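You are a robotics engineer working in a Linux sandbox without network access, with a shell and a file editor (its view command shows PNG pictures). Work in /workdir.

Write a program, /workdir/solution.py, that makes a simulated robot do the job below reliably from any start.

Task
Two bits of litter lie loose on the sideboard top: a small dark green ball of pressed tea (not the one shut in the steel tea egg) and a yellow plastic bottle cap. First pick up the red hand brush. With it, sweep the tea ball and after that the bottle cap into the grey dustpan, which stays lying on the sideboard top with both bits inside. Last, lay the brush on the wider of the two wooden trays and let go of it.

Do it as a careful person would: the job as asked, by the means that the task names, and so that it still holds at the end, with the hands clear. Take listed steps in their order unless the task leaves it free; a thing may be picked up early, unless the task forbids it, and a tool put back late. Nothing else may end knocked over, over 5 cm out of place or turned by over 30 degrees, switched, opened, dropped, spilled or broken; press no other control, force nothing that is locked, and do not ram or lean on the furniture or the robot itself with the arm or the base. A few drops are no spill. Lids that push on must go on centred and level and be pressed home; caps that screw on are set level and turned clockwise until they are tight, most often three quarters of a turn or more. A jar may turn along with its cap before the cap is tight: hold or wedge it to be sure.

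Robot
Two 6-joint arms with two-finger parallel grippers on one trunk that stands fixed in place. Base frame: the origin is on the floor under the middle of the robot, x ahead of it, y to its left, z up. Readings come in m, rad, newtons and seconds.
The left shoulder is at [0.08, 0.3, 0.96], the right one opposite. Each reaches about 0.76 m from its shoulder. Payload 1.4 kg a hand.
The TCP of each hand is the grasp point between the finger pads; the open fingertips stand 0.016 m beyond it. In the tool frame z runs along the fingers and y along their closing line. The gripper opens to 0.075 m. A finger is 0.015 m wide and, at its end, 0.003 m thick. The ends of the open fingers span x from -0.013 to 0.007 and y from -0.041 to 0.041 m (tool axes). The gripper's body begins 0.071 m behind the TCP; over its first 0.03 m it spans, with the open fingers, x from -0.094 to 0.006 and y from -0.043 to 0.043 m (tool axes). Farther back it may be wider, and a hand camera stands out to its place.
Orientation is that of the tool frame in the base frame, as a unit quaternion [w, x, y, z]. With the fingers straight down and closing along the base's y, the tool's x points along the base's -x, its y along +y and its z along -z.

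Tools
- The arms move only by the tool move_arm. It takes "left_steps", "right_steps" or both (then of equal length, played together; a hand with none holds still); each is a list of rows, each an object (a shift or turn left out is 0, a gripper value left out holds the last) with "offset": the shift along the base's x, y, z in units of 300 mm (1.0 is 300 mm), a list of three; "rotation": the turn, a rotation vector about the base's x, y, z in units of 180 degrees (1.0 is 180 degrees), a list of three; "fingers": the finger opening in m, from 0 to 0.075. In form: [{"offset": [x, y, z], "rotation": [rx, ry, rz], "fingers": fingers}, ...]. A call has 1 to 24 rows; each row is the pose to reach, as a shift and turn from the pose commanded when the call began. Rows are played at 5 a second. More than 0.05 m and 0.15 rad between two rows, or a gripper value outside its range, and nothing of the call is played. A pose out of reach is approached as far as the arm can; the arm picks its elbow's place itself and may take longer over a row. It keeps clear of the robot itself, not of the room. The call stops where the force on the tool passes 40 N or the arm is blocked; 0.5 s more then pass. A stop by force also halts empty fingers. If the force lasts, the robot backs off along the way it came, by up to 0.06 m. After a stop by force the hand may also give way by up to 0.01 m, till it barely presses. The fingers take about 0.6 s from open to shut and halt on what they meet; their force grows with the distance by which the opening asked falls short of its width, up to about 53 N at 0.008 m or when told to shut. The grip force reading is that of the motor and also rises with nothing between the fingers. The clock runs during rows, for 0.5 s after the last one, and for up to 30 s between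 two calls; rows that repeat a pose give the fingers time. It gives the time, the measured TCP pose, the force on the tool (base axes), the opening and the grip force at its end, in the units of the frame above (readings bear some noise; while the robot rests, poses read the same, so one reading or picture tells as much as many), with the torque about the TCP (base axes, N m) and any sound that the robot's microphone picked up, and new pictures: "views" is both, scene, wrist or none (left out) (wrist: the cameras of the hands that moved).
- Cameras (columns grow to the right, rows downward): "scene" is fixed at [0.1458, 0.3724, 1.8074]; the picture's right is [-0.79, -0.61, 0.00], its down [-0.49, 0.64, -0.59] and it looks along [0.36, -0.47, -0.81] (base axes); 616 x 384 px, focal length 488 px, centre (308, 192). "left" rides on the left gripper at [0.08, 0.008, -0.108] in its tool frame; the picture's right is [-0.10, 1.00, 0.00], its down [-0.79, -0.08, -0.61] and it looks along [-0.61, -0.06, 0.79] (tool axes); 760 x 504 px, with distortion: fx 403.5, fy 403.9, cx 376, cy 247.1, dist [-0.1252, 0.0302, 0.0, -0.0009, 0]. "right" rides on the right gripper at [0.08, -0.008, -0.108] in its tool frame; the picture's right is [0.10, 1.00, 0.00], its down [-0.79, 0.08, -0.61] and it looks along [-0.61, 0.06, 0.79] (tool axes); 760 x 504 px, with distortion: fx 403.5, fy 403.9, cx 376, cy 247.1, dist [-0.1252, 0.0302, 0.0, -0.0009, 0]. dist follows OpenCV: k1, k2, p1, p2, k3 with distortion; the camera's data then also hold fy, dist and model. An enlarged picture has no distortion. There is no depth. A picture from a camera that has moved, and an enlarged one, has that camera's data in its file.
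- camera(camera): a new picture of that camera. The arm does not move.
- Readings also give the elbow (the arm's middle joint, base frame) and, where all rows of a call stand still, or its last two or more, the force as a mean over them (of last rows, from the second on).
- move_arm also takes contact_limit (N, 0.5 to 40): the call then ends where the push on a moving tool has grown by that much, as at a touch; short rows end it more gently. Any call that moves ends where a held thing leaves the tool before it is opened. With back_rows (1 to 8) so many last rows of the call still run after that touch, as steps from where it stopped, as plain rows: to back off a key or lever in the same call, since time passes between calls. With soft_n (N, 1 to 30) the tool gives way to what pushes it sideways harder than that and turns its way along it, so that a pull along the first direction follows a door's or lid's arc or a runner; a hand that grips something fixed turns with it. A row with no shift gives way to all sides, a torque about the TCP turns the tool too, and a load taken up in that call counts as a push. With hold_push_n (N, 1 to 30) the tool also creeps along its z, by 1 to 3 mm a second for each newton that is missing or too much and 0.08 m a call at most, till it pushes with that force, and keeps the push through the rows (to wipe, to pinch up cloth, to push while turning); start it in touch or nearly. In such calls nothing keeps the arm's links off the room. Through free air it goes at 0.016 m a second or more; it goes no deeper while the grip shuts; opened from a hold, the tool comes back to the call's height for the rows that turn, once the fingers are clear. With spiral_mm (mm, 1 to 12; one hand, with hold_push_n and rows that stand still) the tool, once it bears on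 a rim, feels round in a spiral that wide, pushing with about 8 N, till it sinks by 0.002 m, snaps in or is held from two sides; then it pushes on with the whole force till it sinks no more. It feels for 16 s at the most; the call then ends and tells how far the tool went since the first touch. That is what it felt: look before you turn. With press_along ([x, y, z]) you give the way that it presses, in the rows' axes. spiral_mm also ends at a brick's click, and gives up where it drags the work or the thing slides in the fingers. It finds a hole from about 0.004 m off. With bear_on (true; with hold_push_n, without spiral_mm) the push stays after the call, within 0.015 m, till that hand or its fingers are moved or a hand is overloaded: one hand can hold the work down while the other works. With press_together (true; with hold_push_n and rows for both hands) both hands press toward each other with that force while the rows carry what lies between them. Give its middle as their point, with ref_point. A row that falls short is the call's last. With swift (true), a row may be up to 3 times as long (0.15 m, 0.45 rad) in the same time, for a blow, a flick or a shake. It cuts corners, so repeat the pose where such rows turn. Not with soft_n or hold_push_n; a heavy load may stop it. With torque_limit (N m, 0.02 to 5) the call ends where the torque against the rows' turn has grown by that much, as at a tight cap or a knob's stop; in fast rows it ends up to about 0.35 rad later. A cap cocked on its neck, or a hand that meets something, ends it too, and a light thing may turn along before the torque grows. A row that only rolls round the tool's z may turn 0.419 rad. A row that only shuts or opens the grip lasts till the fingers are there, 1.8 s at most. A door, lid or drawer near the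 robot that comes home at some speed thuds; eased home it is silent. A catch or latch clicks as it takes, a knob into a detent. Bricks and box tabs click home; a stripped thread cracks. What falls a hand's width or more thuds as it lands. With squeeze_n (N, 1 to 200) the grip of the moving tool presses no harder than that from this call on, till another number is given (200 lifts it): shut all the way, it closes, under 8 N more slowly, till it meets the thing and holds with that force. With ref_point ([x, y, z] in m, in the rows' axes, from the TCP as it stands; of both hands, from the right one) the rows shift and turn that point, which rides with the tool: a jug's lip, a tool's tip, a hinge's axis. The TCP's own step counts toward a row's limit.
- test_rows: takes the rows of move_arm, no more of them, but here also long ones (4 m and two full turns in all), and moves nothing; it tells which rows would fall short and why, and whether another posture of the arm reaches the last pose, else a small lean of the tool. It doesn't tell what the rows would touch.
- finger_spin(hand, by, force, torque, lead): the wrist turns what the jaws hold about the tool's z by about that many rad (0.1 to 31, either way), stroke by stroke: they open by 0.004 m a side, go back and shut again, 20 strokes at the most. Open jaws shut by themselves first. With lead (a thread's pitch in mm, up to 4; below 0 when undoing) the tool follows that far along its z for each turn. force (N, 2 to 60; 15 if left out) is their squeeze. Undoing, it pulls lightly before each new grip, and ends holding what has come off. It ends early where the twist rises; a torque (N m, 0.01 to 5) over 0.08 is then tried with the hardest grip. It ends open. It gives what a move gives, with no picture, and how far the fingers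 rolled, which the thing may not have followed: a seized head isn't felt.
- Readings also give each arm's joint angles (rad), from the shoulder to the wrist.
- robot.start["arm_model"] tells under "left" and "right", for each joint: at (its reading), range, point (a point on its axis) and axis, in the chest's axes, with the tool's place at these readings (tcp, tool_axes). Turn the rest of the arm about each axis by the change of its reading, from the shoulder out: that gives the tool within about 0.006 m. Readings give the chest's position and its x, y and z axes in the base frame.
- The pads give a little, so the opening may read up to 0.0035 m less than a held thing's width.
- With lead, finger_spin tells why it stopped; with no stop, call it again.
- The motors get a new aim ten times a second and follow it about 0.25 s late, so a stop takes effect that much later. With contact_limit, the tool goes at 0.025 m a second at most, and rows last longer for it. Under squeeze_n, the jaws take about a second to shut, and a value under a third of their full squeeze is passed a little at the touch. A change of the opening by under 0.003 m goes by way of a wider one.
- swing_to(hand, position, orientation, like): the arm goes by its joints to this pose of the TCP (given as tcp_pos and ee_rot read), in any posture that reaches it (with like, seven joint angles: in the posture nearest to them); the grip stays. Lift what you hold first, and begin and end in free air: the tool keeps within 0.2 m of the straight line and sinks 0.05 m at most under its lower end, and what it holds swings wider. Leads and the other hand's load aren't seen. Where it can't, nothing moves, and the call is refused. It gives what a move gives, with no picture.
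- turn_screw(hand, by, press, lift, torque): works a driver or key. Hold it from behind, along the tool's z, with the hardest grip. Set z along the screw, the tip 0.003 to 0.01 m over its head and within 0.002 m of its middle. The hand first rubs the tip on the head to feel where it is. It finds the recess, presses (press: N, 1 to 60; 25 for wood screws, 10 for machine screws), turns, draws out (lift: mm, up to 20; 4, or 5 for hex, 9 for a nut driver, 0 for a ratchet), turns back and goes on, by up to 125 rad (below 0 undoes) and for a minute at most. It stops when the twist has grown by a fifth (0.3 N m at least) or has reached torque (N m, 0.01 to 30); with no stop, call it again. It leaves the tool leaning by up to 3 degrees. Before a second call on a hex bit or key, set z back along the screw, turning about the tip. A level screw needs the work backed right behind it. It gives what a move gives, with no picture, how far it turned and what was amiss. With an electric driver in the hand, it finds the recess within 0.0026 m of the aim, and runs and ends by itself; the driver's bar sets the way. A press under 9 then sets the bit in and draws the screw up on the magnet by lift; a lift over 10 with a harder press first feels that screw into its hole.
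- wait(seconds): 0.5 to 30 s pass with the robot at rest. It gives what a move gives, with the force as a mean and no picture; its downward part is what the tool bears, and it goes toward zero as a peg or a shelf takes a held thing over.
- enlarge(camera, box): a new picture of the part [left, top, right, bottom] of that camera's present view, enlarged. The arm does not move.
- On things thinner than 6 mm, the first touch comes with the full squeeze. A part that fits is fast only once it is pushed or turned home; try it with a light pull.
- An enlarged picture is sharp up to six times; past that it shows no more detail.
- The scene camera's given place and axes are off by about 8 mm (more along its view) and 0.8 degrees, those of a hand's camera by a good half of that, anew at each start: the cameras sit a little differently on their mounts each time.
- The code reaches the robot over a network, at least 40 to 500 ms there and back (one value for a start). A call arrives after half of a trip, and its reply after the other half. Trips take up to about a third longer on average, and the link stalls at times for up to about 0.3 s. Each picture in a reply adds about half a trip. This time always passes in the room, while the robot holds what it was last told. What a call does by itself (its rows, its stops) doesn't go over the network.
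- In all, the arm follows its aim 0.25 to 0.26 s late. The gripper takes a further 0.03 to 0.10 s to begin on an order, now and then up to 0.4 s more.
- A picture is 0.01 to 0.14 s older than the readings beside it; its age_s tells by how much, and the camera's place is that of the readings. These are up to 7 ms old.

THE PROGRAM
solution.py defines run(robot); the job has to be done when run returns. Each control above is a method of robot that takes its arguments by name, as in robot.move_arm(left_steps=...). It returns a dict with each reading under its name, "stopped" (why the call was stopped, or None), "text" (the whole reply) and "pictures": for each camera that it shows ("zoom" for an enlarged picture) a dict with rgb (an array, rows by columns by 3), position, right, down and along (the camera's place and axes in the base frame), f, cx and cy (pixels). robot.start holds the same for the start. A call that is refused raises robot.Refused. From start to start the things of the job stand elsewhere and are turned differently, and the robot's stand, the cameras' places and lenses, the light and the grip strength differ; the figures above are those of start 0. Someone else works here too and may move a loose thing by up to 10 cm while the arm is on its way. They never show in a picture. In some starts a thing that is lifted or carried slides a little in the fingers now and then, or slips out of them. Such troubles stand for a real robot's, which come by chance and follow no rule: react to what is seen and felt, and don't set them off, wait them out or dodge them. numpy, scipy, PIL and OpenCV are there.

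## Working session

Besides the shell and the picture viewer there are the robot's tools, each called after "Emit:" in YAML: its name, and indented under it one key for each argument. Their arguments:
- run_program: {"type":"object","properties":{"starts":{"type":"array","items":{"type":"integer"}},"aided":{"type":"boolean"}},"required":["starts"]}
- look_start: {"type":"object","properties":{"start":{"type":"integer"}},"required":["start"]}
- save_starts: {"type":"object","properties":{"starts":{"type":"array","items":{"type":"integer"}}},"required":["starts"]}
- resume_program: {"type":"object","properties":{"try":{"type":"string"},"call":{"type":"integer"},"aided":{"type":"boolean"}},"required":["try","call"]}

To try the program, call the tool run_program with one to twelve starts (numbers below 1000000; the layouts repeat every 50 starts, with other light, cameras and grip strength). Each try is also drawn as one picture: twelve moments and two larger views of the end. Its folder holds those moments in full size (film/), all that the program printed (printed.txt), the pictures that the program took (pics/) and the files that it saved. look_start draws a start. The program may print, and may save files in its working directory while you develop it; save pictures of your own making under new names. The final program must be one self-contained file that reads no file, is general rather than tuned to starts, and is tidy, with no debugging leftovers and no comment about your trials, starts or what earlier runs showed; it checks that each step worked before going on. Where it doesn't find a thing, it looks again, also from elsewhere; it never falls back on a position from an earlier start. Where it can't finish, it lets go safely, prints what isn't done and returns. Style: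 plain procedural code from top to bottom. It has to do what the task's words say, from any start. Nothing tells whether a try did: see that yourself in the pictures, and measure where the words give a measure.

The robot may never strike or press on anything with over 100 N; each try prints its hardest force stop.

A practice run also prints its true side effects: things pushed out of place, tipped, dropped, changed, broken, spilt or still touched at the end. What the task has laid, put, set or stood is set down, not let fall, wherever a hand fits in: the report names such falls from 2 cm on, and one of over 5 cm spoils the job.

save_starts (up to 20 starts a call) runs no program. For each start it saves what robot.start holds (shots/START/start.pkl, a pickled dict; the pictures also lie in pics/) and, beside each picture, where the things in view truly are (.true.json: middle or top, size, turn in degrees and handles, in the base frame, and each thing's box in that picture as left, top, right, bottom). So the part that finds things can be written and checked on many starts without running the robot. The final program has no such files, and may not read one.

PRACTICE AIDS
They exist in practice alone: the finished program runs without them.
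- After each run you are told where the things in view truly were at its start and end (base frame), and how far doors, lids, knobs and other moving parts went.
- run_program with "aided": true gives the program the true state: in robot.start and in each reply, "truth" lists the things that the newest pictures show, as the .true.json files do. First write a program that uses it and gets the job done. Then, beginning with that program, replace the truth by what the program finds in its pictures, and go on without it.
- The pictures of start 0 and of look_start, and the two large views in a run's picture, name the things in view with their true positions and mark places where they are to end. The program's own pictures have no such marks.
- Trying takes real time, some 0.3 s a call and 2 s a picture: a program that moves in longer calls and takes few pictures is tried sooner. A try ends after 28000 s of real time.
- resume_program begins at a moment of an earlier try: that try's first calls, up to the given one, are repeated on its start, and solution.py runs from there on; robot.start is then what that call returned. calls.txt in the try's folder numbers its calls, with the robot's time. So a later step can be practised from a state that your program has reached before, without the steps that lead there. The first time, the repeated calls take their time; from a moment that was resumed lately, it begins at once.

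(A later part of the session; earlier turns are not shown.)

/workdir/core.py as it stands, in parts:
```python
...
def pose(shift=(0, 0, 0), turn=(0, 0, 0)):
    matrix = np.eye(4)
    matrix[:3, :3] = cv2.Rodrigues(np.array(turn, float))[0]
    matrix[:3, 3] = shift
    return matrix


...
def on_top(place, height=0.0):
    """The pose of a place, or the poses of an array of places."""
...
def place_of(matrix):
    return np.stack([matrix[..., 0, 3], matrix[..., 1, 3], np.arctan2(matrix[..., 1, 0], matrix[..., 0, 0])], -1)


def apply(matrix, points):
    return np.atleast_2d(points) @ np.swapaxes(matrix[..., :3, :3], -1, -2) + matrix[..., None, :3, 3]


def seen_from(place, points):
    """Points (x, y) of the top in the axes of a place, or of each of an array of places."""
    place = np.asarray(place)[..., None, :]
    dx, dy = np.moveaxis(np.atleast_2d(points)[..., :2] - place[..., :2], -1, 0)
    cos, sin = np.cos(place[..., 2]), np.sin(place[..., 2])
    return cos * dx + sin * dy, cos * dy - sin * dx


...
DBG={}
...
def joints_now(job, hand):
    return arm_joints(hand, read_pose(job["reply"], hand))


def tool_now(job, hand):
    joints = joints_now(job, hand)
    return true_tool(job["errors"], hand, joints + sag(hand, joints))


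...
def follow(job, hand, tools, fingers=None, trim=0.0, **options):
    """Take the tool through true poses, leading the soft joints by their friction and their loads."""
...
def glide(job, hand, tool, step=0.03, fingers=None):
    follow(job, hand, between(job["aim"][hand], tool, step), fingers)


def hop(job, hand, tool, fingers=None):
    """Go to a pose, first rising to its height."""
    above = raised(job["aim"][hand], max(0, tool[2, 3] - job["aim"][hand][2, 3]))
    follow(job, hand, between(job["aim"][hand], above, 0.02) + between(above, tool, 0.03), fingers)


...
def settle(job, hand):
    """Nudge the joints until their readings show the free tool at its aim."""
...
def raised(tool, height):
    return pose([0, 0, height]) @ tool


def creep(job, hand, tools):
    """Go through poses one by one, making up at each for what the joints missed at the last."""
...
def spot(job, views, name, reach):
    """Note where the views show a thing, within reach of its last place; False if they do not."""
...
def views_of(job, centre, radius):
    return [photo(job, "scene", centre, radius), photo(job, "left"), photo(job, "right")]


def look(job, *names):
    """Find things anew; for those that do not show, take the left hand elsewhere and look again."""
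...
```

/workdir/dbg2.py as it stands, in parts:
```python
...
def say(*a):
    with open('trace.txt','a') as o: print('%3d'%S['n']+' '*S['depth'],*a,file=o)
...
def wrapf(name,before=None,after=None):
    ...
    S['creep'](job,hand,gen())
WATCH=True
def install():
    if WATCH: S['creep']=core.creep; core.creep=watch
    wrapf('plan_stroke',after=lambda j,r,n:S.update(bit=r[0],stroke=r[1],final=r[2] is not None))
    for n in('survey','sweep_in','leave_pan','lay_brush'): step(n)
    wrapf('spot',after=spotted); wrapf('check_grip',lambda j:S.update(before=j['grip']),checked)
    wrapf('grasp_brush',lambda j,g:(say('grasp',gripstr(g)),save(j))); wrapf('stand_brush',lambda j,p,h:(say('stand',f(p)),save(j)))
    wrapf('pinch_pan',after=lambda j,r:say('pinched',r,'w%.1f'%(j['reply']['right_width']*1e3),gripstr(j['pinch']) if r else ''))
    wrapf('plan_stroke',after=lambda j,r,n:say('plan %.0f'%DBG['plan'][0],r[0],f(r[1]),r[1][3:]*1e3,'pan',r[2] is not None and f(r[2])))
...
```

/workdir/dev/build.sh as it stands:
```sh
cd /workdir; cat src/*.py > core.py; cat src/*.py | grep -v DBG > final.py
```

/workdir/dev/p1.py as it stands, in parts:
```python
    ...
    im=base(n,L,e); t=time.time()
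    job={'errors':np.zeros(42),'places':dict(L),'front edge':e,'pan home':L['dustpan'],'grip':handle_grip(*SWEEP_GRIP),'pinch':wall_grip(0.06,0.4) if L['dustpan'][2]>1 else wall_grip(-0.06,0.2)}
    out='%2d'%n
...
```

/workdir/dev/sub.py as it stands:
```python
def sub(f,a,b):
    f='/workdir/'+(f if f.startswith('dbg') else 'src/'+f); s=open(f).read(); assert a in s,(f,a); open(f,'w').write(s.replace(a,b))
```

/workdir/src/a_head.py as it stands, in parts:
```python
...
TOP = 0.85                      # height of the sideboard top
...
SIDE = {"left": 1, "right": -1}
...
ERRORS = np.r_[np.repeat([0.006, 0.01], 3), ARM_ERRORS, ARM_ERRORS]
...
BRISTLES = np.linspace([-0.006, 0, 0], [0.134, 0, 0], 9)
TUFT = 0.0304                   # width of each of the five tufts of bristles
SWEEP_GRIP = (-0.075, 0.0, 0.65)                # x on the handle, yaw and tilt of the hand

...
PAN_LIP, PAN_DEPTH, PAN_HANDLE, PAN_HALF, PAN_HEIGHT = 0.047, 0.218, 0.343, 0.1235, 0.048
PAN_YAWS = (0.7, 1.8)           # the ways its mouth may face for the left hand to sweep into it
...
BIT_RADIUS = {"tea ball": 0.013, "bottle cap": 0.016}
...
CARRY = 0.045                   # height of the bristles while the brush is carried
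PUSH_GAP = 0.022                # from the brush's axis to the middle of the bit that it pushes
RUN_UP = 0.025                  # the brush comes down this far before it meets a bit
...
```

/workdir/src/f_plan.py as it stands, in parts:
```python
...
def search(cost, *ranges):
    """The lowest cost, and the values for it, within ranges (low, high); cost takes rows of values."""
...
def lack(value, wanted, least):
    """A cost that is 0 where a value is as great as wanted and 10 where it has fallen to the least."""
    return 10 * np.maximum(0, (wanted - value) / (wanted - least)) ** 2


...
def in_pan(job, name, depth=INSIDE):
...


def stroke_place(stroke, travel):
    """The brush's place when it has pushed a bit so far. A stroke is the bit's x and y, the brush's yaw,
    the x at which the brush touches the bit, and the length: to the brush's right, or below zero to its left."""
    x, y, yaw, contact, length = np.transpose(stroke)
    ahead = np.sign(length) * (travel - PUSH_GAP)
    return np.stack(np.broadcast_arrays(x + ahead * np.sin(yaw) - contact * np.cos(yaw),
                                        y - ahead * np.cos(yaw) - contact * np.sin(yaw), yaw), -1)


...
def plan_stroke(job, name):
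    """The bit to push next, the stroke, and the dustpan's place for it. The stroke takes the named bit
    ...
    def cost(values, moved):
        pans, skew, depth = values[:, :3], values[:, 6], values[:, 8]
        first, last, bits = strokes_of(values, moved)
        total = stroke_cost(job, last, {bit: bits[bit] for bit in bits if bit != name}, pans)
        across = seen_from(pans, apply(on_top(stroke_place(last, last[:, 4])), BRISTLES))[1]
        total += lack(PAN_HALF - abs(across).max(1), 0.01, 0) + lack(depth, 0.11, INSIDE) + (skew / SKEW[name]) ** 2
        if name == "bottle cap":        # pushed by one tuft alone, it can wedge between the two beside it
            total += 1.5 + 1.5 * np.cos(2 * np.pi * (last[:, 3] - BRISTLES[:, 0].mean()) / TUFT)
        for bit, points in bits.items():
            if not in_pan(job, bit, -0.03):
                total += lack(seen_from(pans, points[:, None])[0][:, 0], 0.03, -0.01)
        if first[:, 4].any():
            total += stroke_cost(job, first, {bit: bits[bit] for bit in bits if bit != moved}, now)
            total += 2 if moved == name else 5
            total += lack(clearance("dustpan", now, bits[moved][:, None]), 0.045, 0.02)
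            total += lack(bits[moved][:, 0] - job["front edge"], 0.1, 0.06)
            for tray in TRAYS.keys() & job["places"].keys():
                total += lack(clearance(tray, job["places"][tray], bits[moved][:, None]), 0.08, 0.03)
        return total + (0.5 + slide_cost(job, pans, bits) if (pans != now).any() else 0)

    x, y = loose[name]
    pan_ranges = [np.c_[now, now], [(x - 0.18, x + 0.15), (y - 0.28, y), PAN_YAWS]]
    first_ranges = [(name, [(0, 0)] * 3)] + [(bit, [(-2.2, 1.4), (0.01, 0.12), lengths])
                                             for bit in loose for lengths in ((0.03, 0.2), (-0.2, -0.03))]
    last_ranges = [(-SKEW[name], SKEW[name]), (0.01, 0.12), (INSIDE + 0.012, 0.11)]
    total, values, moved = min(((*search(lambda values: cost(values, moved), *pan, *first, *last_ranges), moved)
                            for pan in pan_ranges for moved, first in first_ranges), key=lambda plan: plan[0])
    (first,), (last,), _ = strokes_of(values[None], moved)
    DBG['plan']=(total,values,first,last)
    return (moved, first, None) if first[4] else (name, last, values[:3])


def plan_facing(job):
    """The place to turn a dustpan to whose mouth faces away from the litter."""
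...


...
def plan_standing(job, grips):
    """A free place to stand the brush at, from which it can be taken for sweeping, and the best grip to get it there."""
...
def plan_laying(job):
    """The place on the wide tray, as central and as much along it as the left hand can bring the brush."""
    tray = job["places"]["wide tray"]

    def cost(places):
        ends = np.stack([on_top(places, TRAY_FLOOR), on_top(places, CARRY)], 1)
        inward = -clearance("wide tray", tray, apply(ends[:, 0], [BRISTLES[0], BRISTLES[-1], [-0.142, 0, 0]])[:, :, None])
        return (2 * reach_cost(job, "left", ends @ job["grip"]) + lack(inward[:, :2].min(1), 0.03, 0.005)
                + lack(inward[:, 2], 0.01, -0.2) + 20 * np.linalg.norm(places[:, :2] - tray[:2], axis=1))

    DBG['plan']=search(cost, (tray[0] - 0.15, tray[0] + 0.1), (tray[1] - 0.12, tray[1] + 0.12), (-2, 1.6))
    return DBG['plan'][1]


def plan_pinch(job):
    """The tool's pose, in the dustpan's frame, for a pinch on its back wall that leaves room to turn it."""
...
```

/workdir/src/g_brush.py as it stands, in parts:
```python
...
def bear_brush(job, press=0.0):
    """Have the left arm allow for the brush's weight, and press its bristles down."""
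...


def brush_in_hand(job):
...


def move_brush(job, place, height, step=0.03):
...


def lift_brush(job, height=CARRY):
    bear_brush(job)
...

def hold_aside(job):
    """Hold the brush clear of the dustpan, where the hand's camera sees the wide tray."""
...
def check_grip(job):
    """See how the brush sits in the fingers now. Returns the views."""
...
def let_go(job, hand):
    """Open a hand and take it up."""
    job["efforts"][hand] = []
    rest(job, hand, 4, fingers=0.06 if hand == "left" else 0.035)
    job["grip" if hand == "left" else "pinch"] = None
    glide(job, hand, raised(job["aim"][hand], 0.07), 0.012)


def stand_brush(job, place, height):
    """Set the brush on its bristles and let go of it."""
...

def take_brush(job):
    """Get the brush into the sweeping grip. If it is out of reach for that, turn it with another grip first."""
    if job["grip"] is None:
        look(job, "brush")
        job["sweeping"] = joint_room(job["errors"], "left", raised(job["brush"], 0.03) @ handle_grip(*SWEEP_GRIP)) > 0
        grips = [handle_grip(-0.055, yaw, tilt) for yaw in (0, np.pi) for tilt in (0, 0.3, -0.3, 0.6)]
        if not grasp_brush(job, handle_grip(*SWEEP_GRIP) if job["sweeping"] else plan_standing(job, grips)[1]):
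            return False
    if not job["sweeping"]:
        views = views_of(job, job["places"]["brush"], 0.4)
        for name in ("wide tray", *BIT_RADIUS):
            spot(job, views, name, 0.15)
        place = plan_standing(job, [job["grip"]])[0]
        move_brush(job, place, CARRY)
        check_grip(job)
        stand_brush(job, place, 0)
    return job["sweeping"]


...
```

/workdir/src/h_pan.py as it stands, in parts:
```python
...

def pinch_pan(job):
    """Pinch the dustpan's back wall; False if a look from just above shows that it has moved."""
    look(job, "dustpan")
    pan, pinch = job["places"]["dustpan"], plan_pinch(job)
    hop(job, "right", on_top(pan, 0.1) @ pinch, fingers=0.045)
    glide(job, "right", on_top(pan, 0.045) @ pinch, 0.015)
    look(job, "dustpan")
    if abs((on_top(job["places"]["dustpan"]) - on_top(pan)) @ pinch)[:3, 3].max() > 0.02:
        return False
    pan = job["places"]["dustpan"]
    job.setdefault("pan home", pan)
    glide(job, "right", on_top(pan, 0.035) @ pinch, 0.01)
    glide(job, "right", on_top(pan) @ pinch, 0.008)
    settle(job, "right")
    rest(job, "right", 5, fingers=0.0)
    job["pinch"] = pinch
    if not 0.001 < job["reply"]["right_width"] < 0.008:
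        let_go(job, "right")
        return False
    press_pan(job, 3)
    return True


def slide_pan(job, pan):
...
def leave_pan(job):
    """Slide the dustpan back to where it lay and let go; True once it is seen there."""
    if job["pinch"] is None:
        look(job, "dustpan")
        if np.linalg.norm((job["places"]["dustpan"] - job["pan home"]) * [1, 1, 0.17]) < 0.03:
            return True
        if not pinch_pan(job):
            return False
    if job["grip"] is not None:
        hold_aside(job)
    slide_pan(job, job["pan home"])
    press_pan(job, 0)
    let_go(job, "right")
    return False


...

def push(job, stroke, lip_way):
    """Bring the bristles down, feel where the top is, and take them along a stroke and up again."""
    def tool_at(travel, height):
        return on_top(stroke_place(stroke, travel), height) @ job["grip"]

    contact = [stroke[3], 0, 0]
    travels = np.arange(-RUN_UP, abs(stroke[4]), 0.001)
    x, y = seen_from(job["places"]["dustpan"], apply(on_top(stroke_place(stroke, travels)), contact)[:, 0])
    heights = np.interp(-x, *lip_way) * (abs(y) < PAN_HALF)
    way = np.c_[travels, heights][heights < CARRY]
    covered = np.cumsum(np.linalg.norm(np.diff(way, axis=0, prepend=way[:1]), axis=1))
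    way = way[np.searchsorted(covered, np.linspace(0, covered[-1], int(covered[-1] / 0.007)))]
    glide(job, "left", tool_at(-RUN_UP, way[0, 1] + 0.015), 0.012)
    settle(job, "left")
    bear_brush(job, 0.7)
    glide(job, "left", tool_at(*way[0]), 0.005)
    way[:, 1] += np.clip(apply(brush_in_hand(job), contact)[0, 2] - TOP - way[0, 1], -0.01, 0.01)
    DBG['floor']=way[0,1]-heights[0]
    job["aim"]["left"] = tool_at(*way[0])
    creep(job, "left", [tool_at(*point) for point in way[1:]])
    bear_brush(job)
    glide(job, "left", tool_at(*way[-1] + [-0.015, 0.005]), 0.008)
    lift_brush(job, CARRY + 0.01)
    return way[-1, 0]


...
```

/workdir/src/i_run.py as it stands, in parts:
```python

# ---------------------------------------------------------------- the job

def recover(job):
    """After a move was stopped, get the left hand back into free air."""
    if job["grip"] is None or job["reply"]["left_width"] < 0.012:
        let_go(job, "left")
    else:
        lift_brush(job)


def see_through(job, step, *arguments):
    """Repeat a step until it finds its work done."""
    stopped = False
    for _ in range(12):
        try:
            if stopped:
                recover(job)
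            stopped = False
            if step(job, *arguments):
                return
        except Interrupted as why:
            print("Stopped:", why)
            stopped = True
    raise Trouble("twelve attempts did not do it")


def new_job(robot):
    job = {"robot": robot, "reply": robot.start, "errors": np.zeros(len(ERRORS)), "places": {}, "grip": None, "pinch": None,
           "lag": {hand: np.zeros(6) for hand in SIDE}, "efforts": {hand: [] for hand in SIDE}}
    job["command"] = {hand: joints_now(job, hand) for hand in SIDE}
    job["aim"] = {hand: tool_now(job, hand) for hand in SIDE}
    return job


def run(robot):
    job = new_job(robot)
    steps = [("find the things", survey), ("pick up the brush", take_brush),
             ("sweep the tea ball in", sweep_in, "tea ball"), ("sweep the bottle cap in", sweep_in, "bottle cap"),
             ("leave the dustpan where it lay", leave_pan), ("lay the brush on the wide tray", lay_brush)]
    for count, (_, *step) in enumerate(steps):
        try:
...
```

```bash
cd /workdir && tail -22 src/a_head.py; head -14 src/b_geom.py; git status 2>/dev/null | head -2
```

```text
PAN_YAWS = (0.7, 1.8)           # the ways its mouth may face for the left hand to sweep into it

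TRAYS = {"wide tray": (0.15, 0.094), "narrow tray": (0.15, 0.07)}       # half length, half width
TRAY_RIM, TRAY_FLOOR = 0.018, 0.008
BIT_RADIUS = {"tea ball": 0.013, "bottle cap": 0.016}

# What each thing covers of the top, as rounded boxes (x from, x to, y from, y to, radius).
FOOTPRINTS = {"tea ball": [(0, 0, 0, 0, BIT_RADIUS["tea ball"])], "bottle cap": [(0, 0, 0, 0, BIT_RADIUS["bottle cap"])],
              "wide tray": [(-0.056, 0.056, 0, 0, 0.095)], "narrow tray": [(-0.08, 0.08, 0, 0, 0.072)],
              "dustpan": [(-PAN_DEPTH, 0, -PAN_HALF, PAN_HALF, 0), (-PAN_HANDLE, -PAN_DEPTH, 0, 0, 0.013)],
              "walls": [(-PAN_DEPTH, 0, y, y, 0) for y in (PAN_HALF, -PAN_HALF)]}

CARRY = 0.045                   # height of the bristles while the brush is carried
PUSH_GAP = 0.022                # from the brush's axis to the middle of the bit that it pushes
RUN_UP = 0.025                  # the brush comes down this far before it meets a bit
INSIDE = 0.075                  # a bit whose middle is this far past the lip's edge is in the dustpan
SKEW = {"tea ball": 0.45, "bottle cap": 0.08}   # how far from square a stroke may cross the lip

# The bristles' height by how far they are past the lip's edge. The cap's rim catches on that edge,
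# so for the cap they rise as they push, which rolls it over the edge.
LIP_WAYS = {"tea ball": ([-0.01, 0.045, 0.09], [0, 0.006, 0.004]),
            "bottle cap": ([-0.028, -0.008, 0.005, 0.024, 0.044], [0, 0.012, 0.017, 0.019, 0.046])}


class Trouble(Exception):
    """A step cannot be done."""


class Interrupted(Exception):
    """A move was stopped on its way."""


# ---------------------------------------------------------------- poses and arm geometry

def pose(shift=(0, 0, 0), turn=(0, 0, 0)):
    matrix = np.eye(4)
```

```bash
ls -t /tmp/bash_jobs.$UID/ | head -4; d=$(ls -t /tmp/bash_jobs.$UID/ | sed -n 3p); ls /tmp/bash_jobs.$UID/$d; grep -rl "def check_litter" /tmp 2>/dev/null | head
```

```text
7b36cf3373c0
7b36cf3373c0
```

```bash
cd /workdir && cat > dev/e1.py <<'E'
import sys,re; sys.path.insert(0,'dev')
from sub import sub
s=open('src/a_head.py').read()
s=s[:s.index('INSIDE = 0.075')]+'''INSIDE = 0.075                  # bits are swept at least this far past the lip's edge
SKEW = {"tea ball": 0.45, "bottle cap": 0.2}    # how far from square a stroke may cross the lip
FLICK = 0.1                     # the cap's rim catches on the lip unless it gathers speed over this distance
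'''
s=s.replace('TUFT = 0.0304                   # width of each of the five tufts of bristles\n','')
s=s.replace('PAN_YAWS =','PAN_FLOOR = ([-0.01, 0.045, 0.09], [0, 0.006, 0.004])          # depths into it, and heights there\nPAN_YAWS =')
open('src/a_head.py','w').write(s)

sub('f_plan.py','''        if name == "bottle cap":        # pushed by one tuft alone, it can wedge between the two beside it
            total += 1.5 + 1.5 * np.cos(2 * np.pi * (last[:, 3] - BRISTLES[:, 0].mean()) / TUFT)
''','''        if needs_flick(job, name):
            total += lack(last[:, 4] - depth, FLICK, 0.8 * FLICK) + lack(-abs(last[:, 3] - BRISTLES[:, 0].mean()), 0, -0.045)
''')
sub('f_plan.py','''def stroke_place(''','''def needs_flick(job, name):
    return name == "bottle cap" and not in_pan(job, name, -0.003)


def stroke_place(''')
sub('f_plan.py','''    DBG['plan']=search(cost, (tray[0] - 0.15, tray[0] + 0.1), (tray[1] - 0.12, tray[1] + 0.12), (-2, 1.6))
    return DBG['plan'][1]''','''    return search(cost, (tray[0] - 0.15, tray[0] + 0.1), (tray[1] - 0.12, tray[1] + 0.12), (-2, 1.6))[1]''')
sub('f_plan.py','''moved)
                            for pan in''','''moved)
                                for pan in''')

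s=open('src/h_pan.py').read()
a=s.index('def push')
s=s[:a]+'''def push(job, stroke, flick):
    """Bring the bristles down till they bear on the top, take them along a stroke and lift them off."""
    def tool_at(travel, height):
        place = stroke_place(stroke, travel)
        (x,), (y,) = seen_from(job["places"]["dustpan"], apply(on_top(place), contact))
        return on_top(place, height + np.interp(-x, *PAN_FLOOR) * (abs(y) < PAN_HALF)) @ job["grip"]

    def creep_on(start, end):
        job["aim"]["left"] = tool_at(start, floor)
        creep(job, "left", [tool_at(travel, floor) for travel in np.linspace(start, end, 2 + int(abs(end - start) / 0.009))[1:]])

    contact, length, travel = [stroke[3], 0, 0], abs(stroke[4]), -RUN_UP
    glide(job, "left", tool_at(travel, 0.015), 0.012)
    settle(job, "left")
    bear_brush(job, 0.7)
    glide(job, "left", tool_at(travel, 0), 0.005)
    floor = np.clip(apply(brush_in_hand(job) - job["aim"]["left"] @ np.linalg.inv(job["grip"]), contact)[0, 2], -0.01, 0.008)
    DBG['floor']=floor
    if flick:
        start = max(seen_from(job["places"]["dustpan"], stroke)[0][0] - FLICK, 0) + 0.006
        creep_on(travel, start)
        follow(job, "left", [tool_at((start + length) / 2, floor), tool_at(length, floor)], swift=True)
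        travel = min(PUSH_GAP - seen_from(stroke[:3], apply(brush_in_hand(job), contact))[1][0], length)
        DBG['flick']=(start,travel,length)
    creep_on(travel, length)
    bear_brush(job)
    glide(job, "left", tool_at(length - 0.015, floor + 0.005), 0.008)
    lift_brush(job, CARRY + 0.01)


def make_stroke(job, name, stroke, flick):
    """Push a bit and draw the brush back from it, unless a look from just above shows that the bit has moved."""
    move_brush(job, stroke_place(stroke, -RUN_UP), CARRY)
    settle(job, "left")
    spot(job, check_grip(job), name, 0.15)
    if np.linalg.norm(job["places"][name][:2] - stroke[:2]) < 0.015 and job["sweeping"]:
        push(job, stroke, flick)
        job["places"][name] = place_of(on_top(stroke[:3]) @ pose([0, -stroke[4], 0]))
        move_brush(job, stroke_place(stroke, max(abs(stroke[4]) - 0.13, 0)), CARRY + 0.01)


def sweep_in(job, name):
    """Make the next move toward getting a bit into the dustpan; True once it is seen there."""
    if not take_brush(job) or (job["pinch"] is None and not pinch_pan(job)):
        return False
    look(job, *BIT_RADIUS)
    if in_pan(job, name):
        return True
    if not PAN_YAWS[0] - 0.1 < job["places"]["dustpan"][2] < PAN_YAWS[1] + 0.1:
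        hold_aside(job)
        slide_pan(job, plan_facing(job))
    moved, stroke, pan = plan_stroke(job, name)
    if pan is not None and (pan != job["places"]["dustpan"]).any():
        slide_pan(job, pan)
    make_stroke(job, moved, stroke, pan is not None and needs_flick(job, name))
    return False
'''
open('src/h_pan.py','w').write(s)
sub('h_pan.py','''def pinch_pan(job):
    """Pinch the dustpan's back wall; False if a look from just above shows that it has moved."""
    look(job, "dustpan")
    pan, pinch = job["places"]["dustpan"], plan_pinch(job)
    hop(job, "right", on_top(pan, 0.1) @ pinch, fingers=0.045)
    glide(job, "right", on_top(pan, 0.045) @ pinch, 0.015)
    look(job, "dustpan")
    if abs((on_top(job["places"]["dustpan"]) - on_top(pan)) @ pinch)[:3, 3].max() > 0.02:
        return False
    pan = job["places"]["dustpan"]
    job.setdefault("pan home", pan)
''','''def pinch_pan(job):
    """Pinch the dustpan's back wall; False if looks on the way show that it has moved."""
    def has_moved():
        before = on_top(job["places"]["dustpan"])
        look(job, "dustpan")
        return abs(apply(on_top(job["places"]["dustpan"]) - before, [pinch[:3, 3], [0, 0, 0]])).max() > 0.02

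    look(job, "dustpan")
    pan, pinch = job["places"]["dustpan"], plan_pinch(job)
    hop(job, "right", on_top(pan, 0.1) @ pinch, fingers=0.045)
    glide(job, "right", on_top(pan, 0.045) @ pinch, 0.015)
    if has_moved():
        return False
    pan = job["places"]["dustpan"]
''')
sub('h_pan.py','''    job["pinch"] = pinch
    if not 0.001 < job["reply"]["right_width"] < 0.008:
        let_go(job, "right")
        return False
''','''    if not 0.001 < job["reply"]["right_width"] < 0.008 or has_moved():
        let_go(job, "right")
        return False
    job["pinch"] = pinch
    job.setdefault("pan home", pan)
''')
sub('g_brush.py','''    glide(job, hand, raised(job["aim"][hand], 0.07), 0.012)''','''    glide(job, hand, raised(job["aim"][hand], max(TOP + 0.135 - job["aim"][hand][2, 3], 0)), 0.012)''')
sub('g_brush.py','''        views = views_of(job, job["places"]["brush"], 0.4)
        for name in ("wide tray", *BIT_RADIUS):
            spot(job, views, name, 0.15)
        place = plan_standing(job, [job["grip"]])[0]
        move_brush(job, place, CARRY)
        check_grip(job)
        stand_brush(job, place, 0)
    return''','''        stand_aside(job)
    return''')
sub('g_brush.py','''def take_brush(job):''','''def stand_aside(job):
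    """Stand the brush on a free part of the top."""
    views = views_of(job, job["places"]["brush"], 0.4)
    for name in ("wide tray", *BIT_RADIUS):
        spot(job, views, name, 0.15)
    place = plan_standing(job, [job["grip"]])[0]
    move_brush(job, place, CARRY)
    check_grip(job)
    stand_brush(job, place, 0)


def take_brush(job):''')
open('src/i_run.py','w').write('''

# ---------------------------------------------------------------- the job

def recover(job):
    """After a move was stopped, get both hands back into free air."""
    if job["grip"] is None or job["reply"]["left_width"] < 0.012:
        let_go(job, "left")
    else:
        lift_brush(job)
    let_go(job, "right")


def see_through(job, work, step, *arguments):
    """Repeat a step until it finds its work done; False if it cannot get there."""
    stopped = False
    for _ in range(12):
        try:
            if stopped:
                recover(job)
            stopped = False
            if step(job, *arguments):
                job["done"].add(work)
                return True
        except (Interrupted, job["robot"].Refused) as why:
            print("Stopped:", why)
            stopped = True
        except Trouble as why:
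            print("Giving up:", why)
            break
    print(f"Could not {work}.")
    return False


def check_litter(job):
    """Strike from the work done any bit that is no longer in the dustpan."""
    look(job, "dustpan", *BIT_RADIUS)
    job["done"] -= {"sweep in the " + name for name in BIT_RADIUS if not in_pan(job, name, PAN_LIP + 0.01)}
    return True


def free_hands(job):
    recover(job)
    if job["grip"] is not None:
        stand_aside(job)
    return True


def new_job(robot):
    job = {"robot": robot, "reply": robot.start, "errors": np.zeros(len(ERRORS)), "places": {}, "done": set(),
           "grip": None, "pinch": None, "sweeping": False,
           "lag": {hand: np.zeros(6) for hand in SIDE}, "efforts": {hand: [] for hand in SIDE}}
    job["command"] = {hand: joints_now(job, hand) for hand in SIDE}
    job["aim"] = {hand: tool_now(job, hand) for hand in SIDE}
    return job


def run(robot):
    job = new_job(robot)
    beginning = [("find the things", survey), ("pick up the brush", take_brush)]
    sweeping = [("sweep in the " + name, sweep_in, name) for name in BIT_RADIUS]
    tidying = [("leave the dustpan where it lay", leave_pan), ("lay the brush on the wide tray", lay_brush),
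               ("check the litter", check_litter)]
    if all(see_through(job, *step) for step in beginning):
        for _ in range(2):
            for step in sweeping:
                if not see_through(job, *step):
                    break
            for step in tidying:
                job["done"].discard(step[0])
                see_through(job, *step)
            if all(work in job["done"] for work, *_ in sweeping):
                break
    undone = [work for work, *_ in beginning + sweeping + tidying if work not in job["done"]]
    if undone:
        see_through(job, "let go of everything", free_hands)
    print(f"Not done: {'; '.join(undone)}." if undone else "Done.")
''')
sub('h_pan.py','''job["places"]["dustpan"] - job["pan home"]) * [1''','''job["places"]["dustpan"] - job.get("pan home", job["places"]["dustpan"])) * [1''')
sub('dbg2.py','WATCH=True','WATCH=False')
sub('dbg2.py','''    wrapf('spot',after=spotted)''','''    wrapf('push',after=lambda j,r,s,fl:say('pushed floor %d'%(DBG['floor']*1e3),'flick %s'%(np.array(DBG['flick'])*1e3) if fl else ''))
    wrapf('spot',after=spotted)''')
E
python3 dev/e1.py && sh dev/build.sh && python3 -c "import final,dbg2" && sed -i "s/,'pinch':wall_grip(0.06,0.4) if L\['dustpan'\]\[2\]>1 else wall_grip(-0.06,0.2)}/}; job['pinch']=plan_pinch(job)/" dev/p1.py && timeout 570 python3 dev/p1.py 0 2 3 9 10 11 13 16 19 20 26 27 30 32 33 35
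```

```text
 0 | 10 b s100 L-103 | 2 t s36 pan 1,68 d106 | 3 b s63 pan 42,78 d109 18s
 2 | 12 b s20 L-111 | 3 t s96 pan 60,91 d108 | 2 b s68 pan 28,82 d107 19s
 3 | 10 b s103 L-82 | 3 t s44 pan 53,70 d108 | 4 b s65 pan 96,83 d106 19s
 9 | 17 t s10 pan 32,74 d106 | 6 b s60 pan 105,83 d104 12s
10 | 9 t s24 pan 44,64 d104 | 7 b s59 L-62 | 5 b s62 pan 74,72 d108 15s
11 | 6 t s41 L60 | 3 t s48 pan 24,68 d110 | 5 b s60 pan 35,84 d99 14s
13 | 16 b s111 L-197 | 3 t s77 pan 79,88 d108 | 4 b s64 pan 119,88 d109 15s
16 | 10 b s37 L-166 | 4 t s36 pan 130,89 d109 | 4 b s64 pan 96,67 d109 16s
19 | 9 b s82 L-178 | 3 t s84 pan 38,84 d108 | 5 b s78 pan 92,86 d109 17s
20 | 16 b s10 L-171 | 2 t s35 pan 9,90 d107 | 3 b s64 pan 27,86 d108 15s
26 | 50 t s117 L88 | 14 b s17 L-121 | 4 t s33 pan 110,90 d106 | 4 b s64 pan 97,77 d108 20s
27 | 11 b s26 L-96 | 3 t s41 pan 88,89 d107 | 3 b s64 pan 36,78 d109 16s
30 | 11 b s27 L-59 | 3 t s90 pan 39,91 d106 | 2 b s63 pan 6,69 d108 19s
32 | 11 b s104 L-125 | 3 t s37 pan 10,71 d109 | 3 b s64 pan 51,81 d108 18s
33 | 6 t s31 pan 23,79 d98 | 4 b s63 pan 97,85 d106 11s
35 | 12 b s23 L-112 | 5 t s99 pan 127,90 d108 | 5 b s65 pan 103,67 d108 18s
```

View /workdir/dev/a.png

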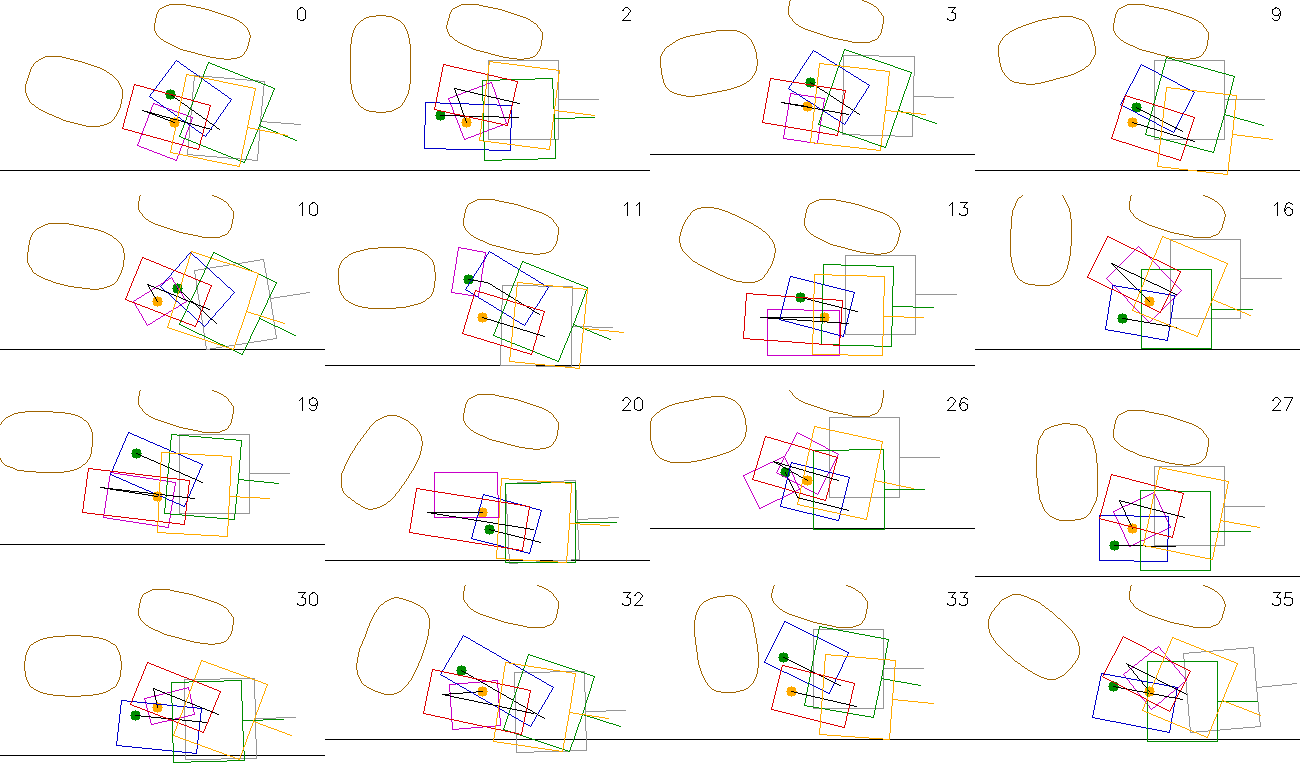

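```bash
cd /workdir && cat > solution.py <<'E'
import sys; sys.path.insert(0,'/workdir')
from dbg2 import run
E
cp solution.py dev/traced.py
```

```text
(no output)
```

Emit:
run_program:
  starts: [1,3,6,7,10,15,17,18,19,21]
  aided: true

```text
start 1: the program ran to its end; ended at 389 s after 247 calls; force stops 0; side effects: none; picture: runs/032_start1/film.png
truly, at the start (base frame, m): hand brush middle [0.488, 0.214, 0.889], turned -90.0 degrees; pressed tea nugget middle [0.483, 0.021, 0.859], turned 38.0 degrees; dustpan middle [0.527, -0.32, 0.882], turned 91.0 degrees; lid middle [0.52, -0.07, 0.856], turned -90.0 degrees; wide wooden tray middle [0.718, 0.208, 0.859], turned 90.0 degrees; far left sideboard drawer middle [0.537, 0.144, 0.715], slid to 0.0 (shut 0.0, open 0.32); middle left sideboard drawer middle [0.537, -0.339, 0.715], slid to 0.0 (shut 0.0, open 0.32)
truly, at the end (base frame, m): hand brush middle [0.673, 0.217, 0.897], turned -40.0 degrees; pressed tea nugget middle [0.466, -0.269, 0.863], turned 42.0 degrees; dustpan middle [0.526, -0.322, 0.882], turned 91.0 degrees; lid middle [0.517, -0.349, 0.86], turned -114.0 degrees; wide wooden tray middle [0.718, 0.208, 0.859], turned 91.0 degrees; middle left sideboard drawer middle [0.537, -0.339, 0.715], slid to 0.0 (shut 0.0, open 0.32); far left sideboard drawer middle [0.537, 0.144, 0.715], slid to 0.0 (shut 0.0, open 0.32); narrow wooden tray middle [0.802, -0.157, 0.859], turned -105.0 degrees; glass middle [0.898, -0.374, 0.893], turned -90.0 degrees
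truly, parts that move: far left sideboard drawer slides from 0 (shut) to 320 (open) mm: 0 at the start, 0 to 0 on the way, 0 at the end; middle left sideboard drawer slides from 0 (shut) to 320 (open) mm: 0 at the start, 0 to 0 on the way, 0 at the end
Done.

start 3: the program ran to its end; ended at 345 s after 276 calls; force stops 0; side effects: none; picture: runs/032_start3/film.png
truly, at the start (base frame, m): hand brush middle [0.479, 0.097, 0.889], turned -58.0 degrees; pressed tea nugget middle [0.643, -0.078, 0.859], turned -154.0 degrees; dustpan middle [0.602, -0.351, 0.882], turned 89.0 degrees; lid middle [0.57, -0.07, 0.856], turned -90.0 degrees; wide wooden tray middle [0.704, 0.238, 0.859], turned 101.0 degrees; middle left sideboard drawer middle [0.587, -0.339, 0.715], slid to 0.0 (shut 0.0, open 0.32); far left sideboard drawer middle [0.587, 0.144, 0.715], slid to 0.0 (shut 0.0, open 0.32)
truly, at the end (base frame, m): hand brush middle [0.672, 0.247, 0.897], turned -43.0 degrees; pressed tea nugget middle [0.568, -0.335, 0.862], turned 172.0 degrees; dustpan middle [0.602, -0.351, 0.882], turned 89.0 degrees; lid middle [0.566, -0.287, 0.86], turned -119.0 degrees; wide wooden tray middle [0.704, 0.238, 0.859], turned 101.0 degrees; middle left sideboard drawer middle [0.587, -0.339, 0.715], slid to 0.0 (shut 0.0, open 0.32); far left sideboard drawer middle [0.587, 0.144, 0.715], slid to 0.0 (shut 0.0, open 0.32); narrow wooden tray middle [0.852, -0.157, 0.859], turned -105.0 degrees; glass middle [0.948, -0.374, 0.893], turned -90.0 degrees
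truly, parts that move: middle left sideboard drawer slides from 0 (shut) to 320 (open) mm: 0 at the start, 0 to 0 on the way, 0 at the end; far left sideboard drawer slides from 0 (shut) to 320 (open) mm: 0 at the start, 0 to 0 on the way, 0 at the end
Done.

start 6: the program ran to its end; ended at 419 s after 297 calls; force stops 0; side effects: none; picture: runs/032_start6/film.png
truly, at the start (base frame, m): hand brush middle [0.474, 0.158, 0.889], turned 94.0 degrees; pressed tea nugget middle [0.603, -0.007, 0.859], turned 93.0 degrees; dustpan middle [0.59, -0.308, 0.882], turned 90.0 degrees; lid middle [0.52, -0.07, 0.856], turned -90.0 degrees; wide wooden tray middle [0.741, 0.221, 0.859], turned -55.0 degrees; middle left sideboard drawer middle [0.537, -0.339, 0.715], slid to 0.0 (shut 0.0, open 0.32); far left sideboard drawer middle [0.537, 0.144, 0.715], slid to 0.0 (shut 0.0, open 0.32); narrow wooden tray middle [0.802, -0.157, 0.859], turned -105.0 degrees
truly, at the end (base frame, m): hand brush middle [0.711, 0.22, 0.897], turned -20.0 degrees; pressed tea nugget middle [0.517, -0.372, 0.862], turned 108.0 degrees; dustpan middle [0.57, -0.398, 0.882], turned 94.0 degrees; lid middle [0.552, -0.362, 0.86], turned -61.0 degrees; wide wooden tray middle [0.741, 0.221, 0.859], turned -55.0 degrees; glass middle [0.898, -0.374, 0.893], turned -90.0 degrees; glass middle [0.888, -0.613, 0.893], turned -80.0 degrees; sugar bowl middle [0.695, -0.815, 0.882], turned -90.0 degrees; narrow wooden tray middle [0.802, -0.157, 0.859], turned -105.0 degrees
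truly, parts that move: middle left sideboard drawer slides from 0 (shut) to 320 (open) mm: 0 at the start, 0 to 0 on the way, 0 at the end; far left sideboard drawer slides from 0 (shut) to 320 (open) mm: 0 at the start, 0 to 0 on the way, 0 at the end; middle right sideboard drawer slides from 0 (shut) to 320 (open) mm: 0 at the start, 0 to 0 on the way, 0 at the end
Done.

start 7: the program ran to its end; ended at 293 s after 242 calls; force stops 0; side effects: none; picture: runs/032_start7/film.png
truly, at the start (base frame, m): hand brush middle [0.473, 0.187, 0.889], turned 67.0 degrees; pressed tea nugget middle [0.694, 0.0, 0.859], turned 20.0 degrees; dustpan middle [0.568, -0.294, 0.882], turned 77.0 degrees; lid middle [0.57, -0.02, 0.856], turned -90.0 degrees; wide wooden tray middle [0.746, 0.247, 0.859], turned -170.0 degrees; middle left sideboard drawer middle [0.587, -0.289, 0.715], slid to 0.0 (shut 0.0, open 0.32); far left sideboard drawer middle [0.587, 0.194, 0.715], slid to 0.0 (shut 0.0, open 0.32)
truly, at the end (base frame, m): hand brush middle [0.724, 0.235, 0.897], turned -4.0 degrees; pressed tea nugget middle [0.569, -0.245, 0.863], turned 51.0 degrees; dustpan middle [0.566, -0.295, 0.882], turned 77.0 degrees; lid middle [0.538, -0.237, 0.86], turned -67.0 degrees; wide wooden tray middle [0.746, 0.247, 0.859], turned -170.0 degrees; far left sideboard drawer middle [0.587, 0.194, 0.715], slid to 0.0 (shut 0.0, open 0.32); narrow wooden tray middle [0.852, -0.107, 0.859], turned -105.0 degrees
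truly, parts that move: middle left sideboard drawer slides from 0 (shut) to 320 (open) mm: 0 at the start, 0 to 0 on the way, 0 at the end; far left sideboard drawer slides from 0 (shut) to 320 (open) mm: 0 at the start, 0 to 0 on the way, 0 at the end
Stopped: the brush is not in the hand as it was
Stopped: the brush is not in the hand as it was
Done.

start 10: the program ran to its end; ended at 421 s after 299 calls; force stops 0; side effects: none; picture: runs/032_start10/film.png
truly, at the start (base frame, m): hand brush middle [0.456, 0.161, 0.889], turned 75.0 degrees; pressed tea nugget middle [0.609, -0.132, 0.859], turned -74.0 degrees; dustpan middle [0.571, -0.372, 0.882], turned 99.0 degrees; lid middle [0.57, -0.07, 0.856], turned -90.0 degrees; wide wooden tray middle [0.71, 0.185, 0.859], turned -101.0 degrees; middle left sideboard drawer middle [0.587, -0.339, 0.715], slid to 0.0 (shut 0.0, open 0.32); far left sideboard drawer middle [0.587, 0.144, 0.715], slid to 0.0 (shut 0.0, open 0.32)
truly, at the end (base frame, m): hand brush middle [0.664, 0.19, 0.897], turned 26.0 degrees; pressed tea nugget middle [0.487, -0.358, 0.862], turned 49.0 degrees; dustpan middle [0.57, -0.372, 0.882], turned 99.0 degrees; lid middle [0.538, -0.345, 0.86], turned -46.0 degrees; wide wooden tray middle [0.71, 0.185, 0.859], turned -102.0 degrees; glass middle [0.948, -0.374, 0.893], turned -90.0 degrees; narrow wooden tray middle [0.852, -0.157, 0.859], turned -105.0 degrees
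truly, parts that move: middle left sideboard drawer slides from 0 (shut) to 320 (open) mm: 0 at the start, 0 to 0 on the way, 0 at the end; far left sideboard drawer slides from 0 (shut) to 320 (open) mm: 0 at the start, 0 to 0 on the way, 0 at the end; middle right sideboard drawer slides from 0 (shut) to 320 (open) mm: 0 at the start, 0 to 0 on the way, 0 at the end
Done.

start 15: the program ran to its end; ended at 419 s after 305 calls; force stops 0; side effects: none; picture: runs/032_start15/film.png
truly, at the start (base frame, m): hand brush middle [0.396, 0.181, 0.889], turned 81.0 degrees; pressed tea nugget middle [0.468, 0.002, 0.859], turned -130.0 degrees; dustpan middle [0.59, -0.308, 0.882], turned 90.0 degrees; lid middle [0.52, -0.07, 0.856], turned -90.0 degrees; wide wooden tray middle [0.721, 0.234, 0.859], turned -45.0 degrees; middle left sideboard drawer middle [0.537, -0.339, 0.715], slid to 0.0 (shut 0.0, open 0.32); far left sideboard drawer middle [0.537, 0.144, 0.715], slid to 0.0 (shut 0.0, open 0.32); narrow wooden tray middle [0.802, -0.157, 0.859], turned -105.0 degrees
truly, at the end (base frame, m): hand brush middle [0.705, 0.241, 0.897], turned -38.0 degrees; pressed tea nugget middle [0.449, -0.323, 0.863], turned 34.0 degrees; dustpan middle [0.532, -0.367, 0.882], turned 90.0 degrees; lid middle [0.526, -0.329, 0.86], turned -44.0 degrees; wide wooden tray middle [0.724, 0.234, 0.859], turned -43.0 degrees; narrow wooden tray middle [0.802, -0.157, 0.859], turned -105.0 degrees; glass middle [0.898, -0.374, 0.893], turned -90.0 degrees
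truly, parts that move: middle left sideboard drawer slides from 0 (shut) to 320 (open) mm: 0 at the start, 0 to 0 on the way, 0 at the end; far left sideboard drawer slides from 0 (shut) to 320 (open) mm: 0 at the start, 0 to 0 on the way, 0 at the end; middle right sideboard drawer slides from 0 (shut) to 320 (open) mm: 0 at the start, 0 to 0 on the way, 0 at the end
Done.

start 17: the program ran to its end; ended at 391 s after 277 calls; force stops 0; side effects: none; picture: runs/032_start17/film.png
truly, at the start (base frame, m): hand brush middle [0.459, 0.141, 0.889], turned 79.0 degrees; pressed tea nugget middle [0.668, 0.013, 0.859], turned 159.0 degrees; dustpan middle [0.605, -0.339, 0.882], turned 92.0 degrees; lid middle [0.57, -0.07, 0.856], turned -90.0 degrees; wide wooden tray middle [0.726, 0.274, 0.859], turned 69.0 degrees; middle left sideboard drawer middle [0.587, -0.339, 0.715], slid to 0.0 (shut 0.0, open 0.32); far left sideboard drawer middle [0.587, 0.144, 0.715], slid to 0.0 (shut 0.0, open 0.32)
truly, at the end (base frame, m): hand brush middle [0.69, 0.271, 0.897], turned 27.0 degrees; pressed tea nugget middle [0.557, -0.286, 0.863], turned 150.0 degrees; dustpan middle [0.605, -0.339, 0.882], turned 93.0 degrees; lid middle [0.585, -0.282, 0.86], turned -100.0 degrees; wide wooden tray middle [0.726, 0.274, 0.859], turned 69.0 degrees; narrow wooden tray middle [0.852, -0.157, 0.859], turned -105.0 degrees; glass middle [0.948, -0.374, 0.893], turned -90.0 degrees; empty tea wrapper middle [0.879, -0.131, 0.862], its own corners [[0.849, -0.119, 0.858], [0.856, -0.17, 0.862], [0.925, -0.152, 0.87], [0.909, -0.088, 0.861]], 100% lying open; torn wrapper scrap middle [0.859, -0.095, 0.86], its own corners [[0.862, -0.107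, 0.858], [0.843, -0.099, 0.858], [0.855, -0.092, 0.861], [0.872, -0.082, 0.858]], 100% lying open
truly, parts that move: middle left sideboard drawer slides from 0 (shut) to 320 (open) mm: 0 at the start, 0 to 0 on the way, 0 at the end; far left sideboard drawer slides from 0 (shut) to 320 (open) mm: 0 at the start, 0 to 0 on the way, 0 at the end
Done.

start 18: the program ran to its end; ended at 320 s after 239 calls; force stops 0; side effects: none; picture: runs/032_start18/film.png
truly, at the start (base frame, m): hand brush middle [0.407, 0.219, 0.889], turned -77.0 degrees; pressed tea nugget middle [0.461, 0.012, 0.859], turned 123.0 degrees; dustpan middle [0.59, -0.258, 0.882], turned 90.0 degrees; lid middle [0.52, -0.02, 0.856], turned -90.0 degrees; wide wooden tray middle [0.705, 0.277, 0.859], turned 23.0 degrees; far left sideboard drawer middle [0.537, 0.194, 0.715], slid to 0.0 (shut 0.0, open 0.32); middle left sideboard drawer middle [0.537, -0.289, 0.715], slid to 0.0 (shut 0.0, open 0.32); narrow wooden tray middle [0.802, -0.107, 0.859], turned -105.0 degrees
truly, at the end (base frame, m): hand brush middle [0.691, 0.271, 0.897], turned 24.0 degrees; pressed tea nugget middle [0.529, -0.208, 0.863], turned 115.0 degrees; dustpan middle [0.588, -0.26, 0.882], turned 91.0 degrees; lid middle [0.584, -0.216, 0.86], turned -77.0 degrees; wide wooden tray middle [0.705, 0.277, 0.859], turned 23.0 degrees; narrow wooden tray middle [0.802, -0.107, 0.859], turned -105.0 degrees; glass middle [0.898, -0.324, 0.893], turned -90.0 degrees; empty tea wrapper middle [0.829, -0.081, 0.862], its own corners [[0.799, -0.069, 0.858], [0.806, -0.12, 0.862], [0.875, -0.102, 0.87], [0.859, -0.038, 0.861]], 100% lying open; torn wrapper scrap middle [0.809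, -0.045, 0.86], its own corners [[0.812, -0.057, 0.858], [0.793, -0.049, 0.858], [0.805, -0.042, 0.861], [0.822, -0.032, 0.858]], 100% lying open
truly, parts that move: far left sideboard drawer slides from 0 (shut) to 320 (open) mm: 0 at the start, 0 to 0 on the way, 0 at the end; middle left sideboard drawer slides from 0 (shut) to 320 (open) mm: 0 at the start, 0 to 0 on the way, 0 at the end
Done.

start 19: the program ran to its end; ended at 317 s after 281 calls; force stops 0; side effects: none; picture: runs/032_start19/film.png
truly, at the start (base frame, m): hand brush middle [0.488, 0.299, 0.889], turned -82.0 degrees; pressed tea nugget middle [0.703, -0.003, 0.859], turned -53.0 degrees; dustpan middle [0.64, -0.308, 0.882], turned 90.0 degrees; lid middle [0.57, -0.07, 0.856], turned -90.0 degrees; wide wooden tray middle [0.739, 0.283, 0.859], turned -91.0 degrees; middle left sideboard drawer middle [0.587, -0.339, 0.715], slid to 0.0 (shut 0.0, open 0.32)
truly, at the end (base frame, m): hand brush middle [0.688, 0.28, 0.897], turned -34.0 degrees; pressed tea nugget middle [0.636, -0.26, 0.863], turned -9.0 degrees; dustpan middle [0.64, -0.307, 0.882], turned 91.0 degrees; lid middle [0.606, -0.259, 0.86], turned -98.0 degrees; wide wooden tray middle [0.739, 0.283, 0.859], turned -91.0 degrees; far left sideboard drawer middle [0.587, 0.144, 0.715], slid to 0.0 (shut 0.0, open 0.32); narrow wooden tray middle [0.852, -0.157, 0.859], turned -105.0 degrees; glass middle [0.948, -0.374, 0.893], turned -90.0 degrees; empty tea wrapper middle [0.879, -0.131, 0.862], its own corners [[0.849, -0.119, 0.858], [0.856, -0.17, 0.862], [0.925, -0.152, 0.87], [0.909, -0.088, 0.861]], 100% lying open; torn wrapper scrap middle [0.859, -0.095, 0.86], its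 own corners [[0.862, -0.107, 0.858], [0.843, -0.099, 0.858], [0.855, -0.092, 0.861], [0.872, -0.082, 0.858]], 100% lying open
truly, parts that move: middle left sideboard drawer slides from 0 (shut) to 320 (open) mm: 0 at the start, 0 to 0 on the way, 0 at the end; far left sideboard drawer slides from 0 (shut) to 320 (open) mm: 0 at the start, 0 to 0 on the way, 0 at the end
Done.

start 21: the program ran to its end; ended at 276 s after 241 calls; force stops 0; side effects: none; picture: runs/032_start21/film.png
truly, at the start (base frame, m): hand brush middle [0.346, -0.016, 0.889], turned 96.0 degrees; pressed tea nugget middle [0.617, -0.075, 0.859], turned -87.0 degrees; dustpan middle [0.54, -0.308, 0.882], turned 90.0 degrees; lid middle [0.47, -0.07, 0.856], turned -90.0 degrees; wide wooden tray middle [0.612, 0.203, 0.859], turned -152.0 degrees; far left sideboard drawer middle [0.487, 0.144, 0.715], slid to 0.0 (shut 0.0, open 0.32); middle left sideboard drawer middle [0.487, -0.339, 0.715], slid to 0.0 (shut 0.0, open 0.32)
truly, at the end (base frame, m): hand brush middle [0.602, 0.194, 0.897], turned 27.0 degrees; pressed tea nugget middle [0.488, -0.273, 0.863], turned 73.0 degrees; dustpan middle [0.448, -0.323, 0.882], turned 91.0 degrees; lid middle [0.421, -0.263, 0.86], turned -73.0 degrees; wide wooden tray middle [0.612, 0.203, 0.859], turned -152.0 degrees; narrow wooden tray middle [0.752, -0.157, 0.859], turned -105.0 degrees
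truly, parts that move: far left sideboard drawer slides from 0 (shut) to 320 (open) mm: 0 at the start, 0 to 0 on the way, 0 at the end; middle left sideboard drawer slides from 0 (shut) to 320 (open) mm: 0 at the start, 0 to 0 on the way, 0 at the end
Done.
```

```bash
cd /workdir; grep -E "flick|!!|time " runs/032*/trace.txt | sed 's/runs.032_start//; s/.trace.txt//' | cut -c1-160
```

```text
1:206  pushed floor -1 flick [ 45. 249. 249.]
1:247 time 383 cpu 65
10:257  pushed floor -2 flick [  8. 210. 210.]
10:299 time 416 cpu 76
15:261  pushed floor 1 flick [151. 355. 355.]
15:305 time 415 cpu 70
17:237  pushed floor 0 flick [ 54. 257. 257.]
17:277 time 385 cpu 68
18:194  pushed floor -2 flick [ 68. 274. 274.]
18:239 time 316 cpu 63
19:239  pushed floor -1 flick [ 20. 222. 222.]
19:281 time 313 cpu 68
21:198  pushed floor -1 flick [  6. 202. 202.]
21:241 time 274 cpu 65
3:236  pushed floor -2 flick [ 75. 272. 272.]
3:276 time 341 cpu 69
6:257  pushed floor -1 flick [ 57. 262. 262.]
6:297 time 414 cpu 77
7:167  pushed floor 0 flick [  6. 210. 210.]
7:242 time 290 cpu 54
```

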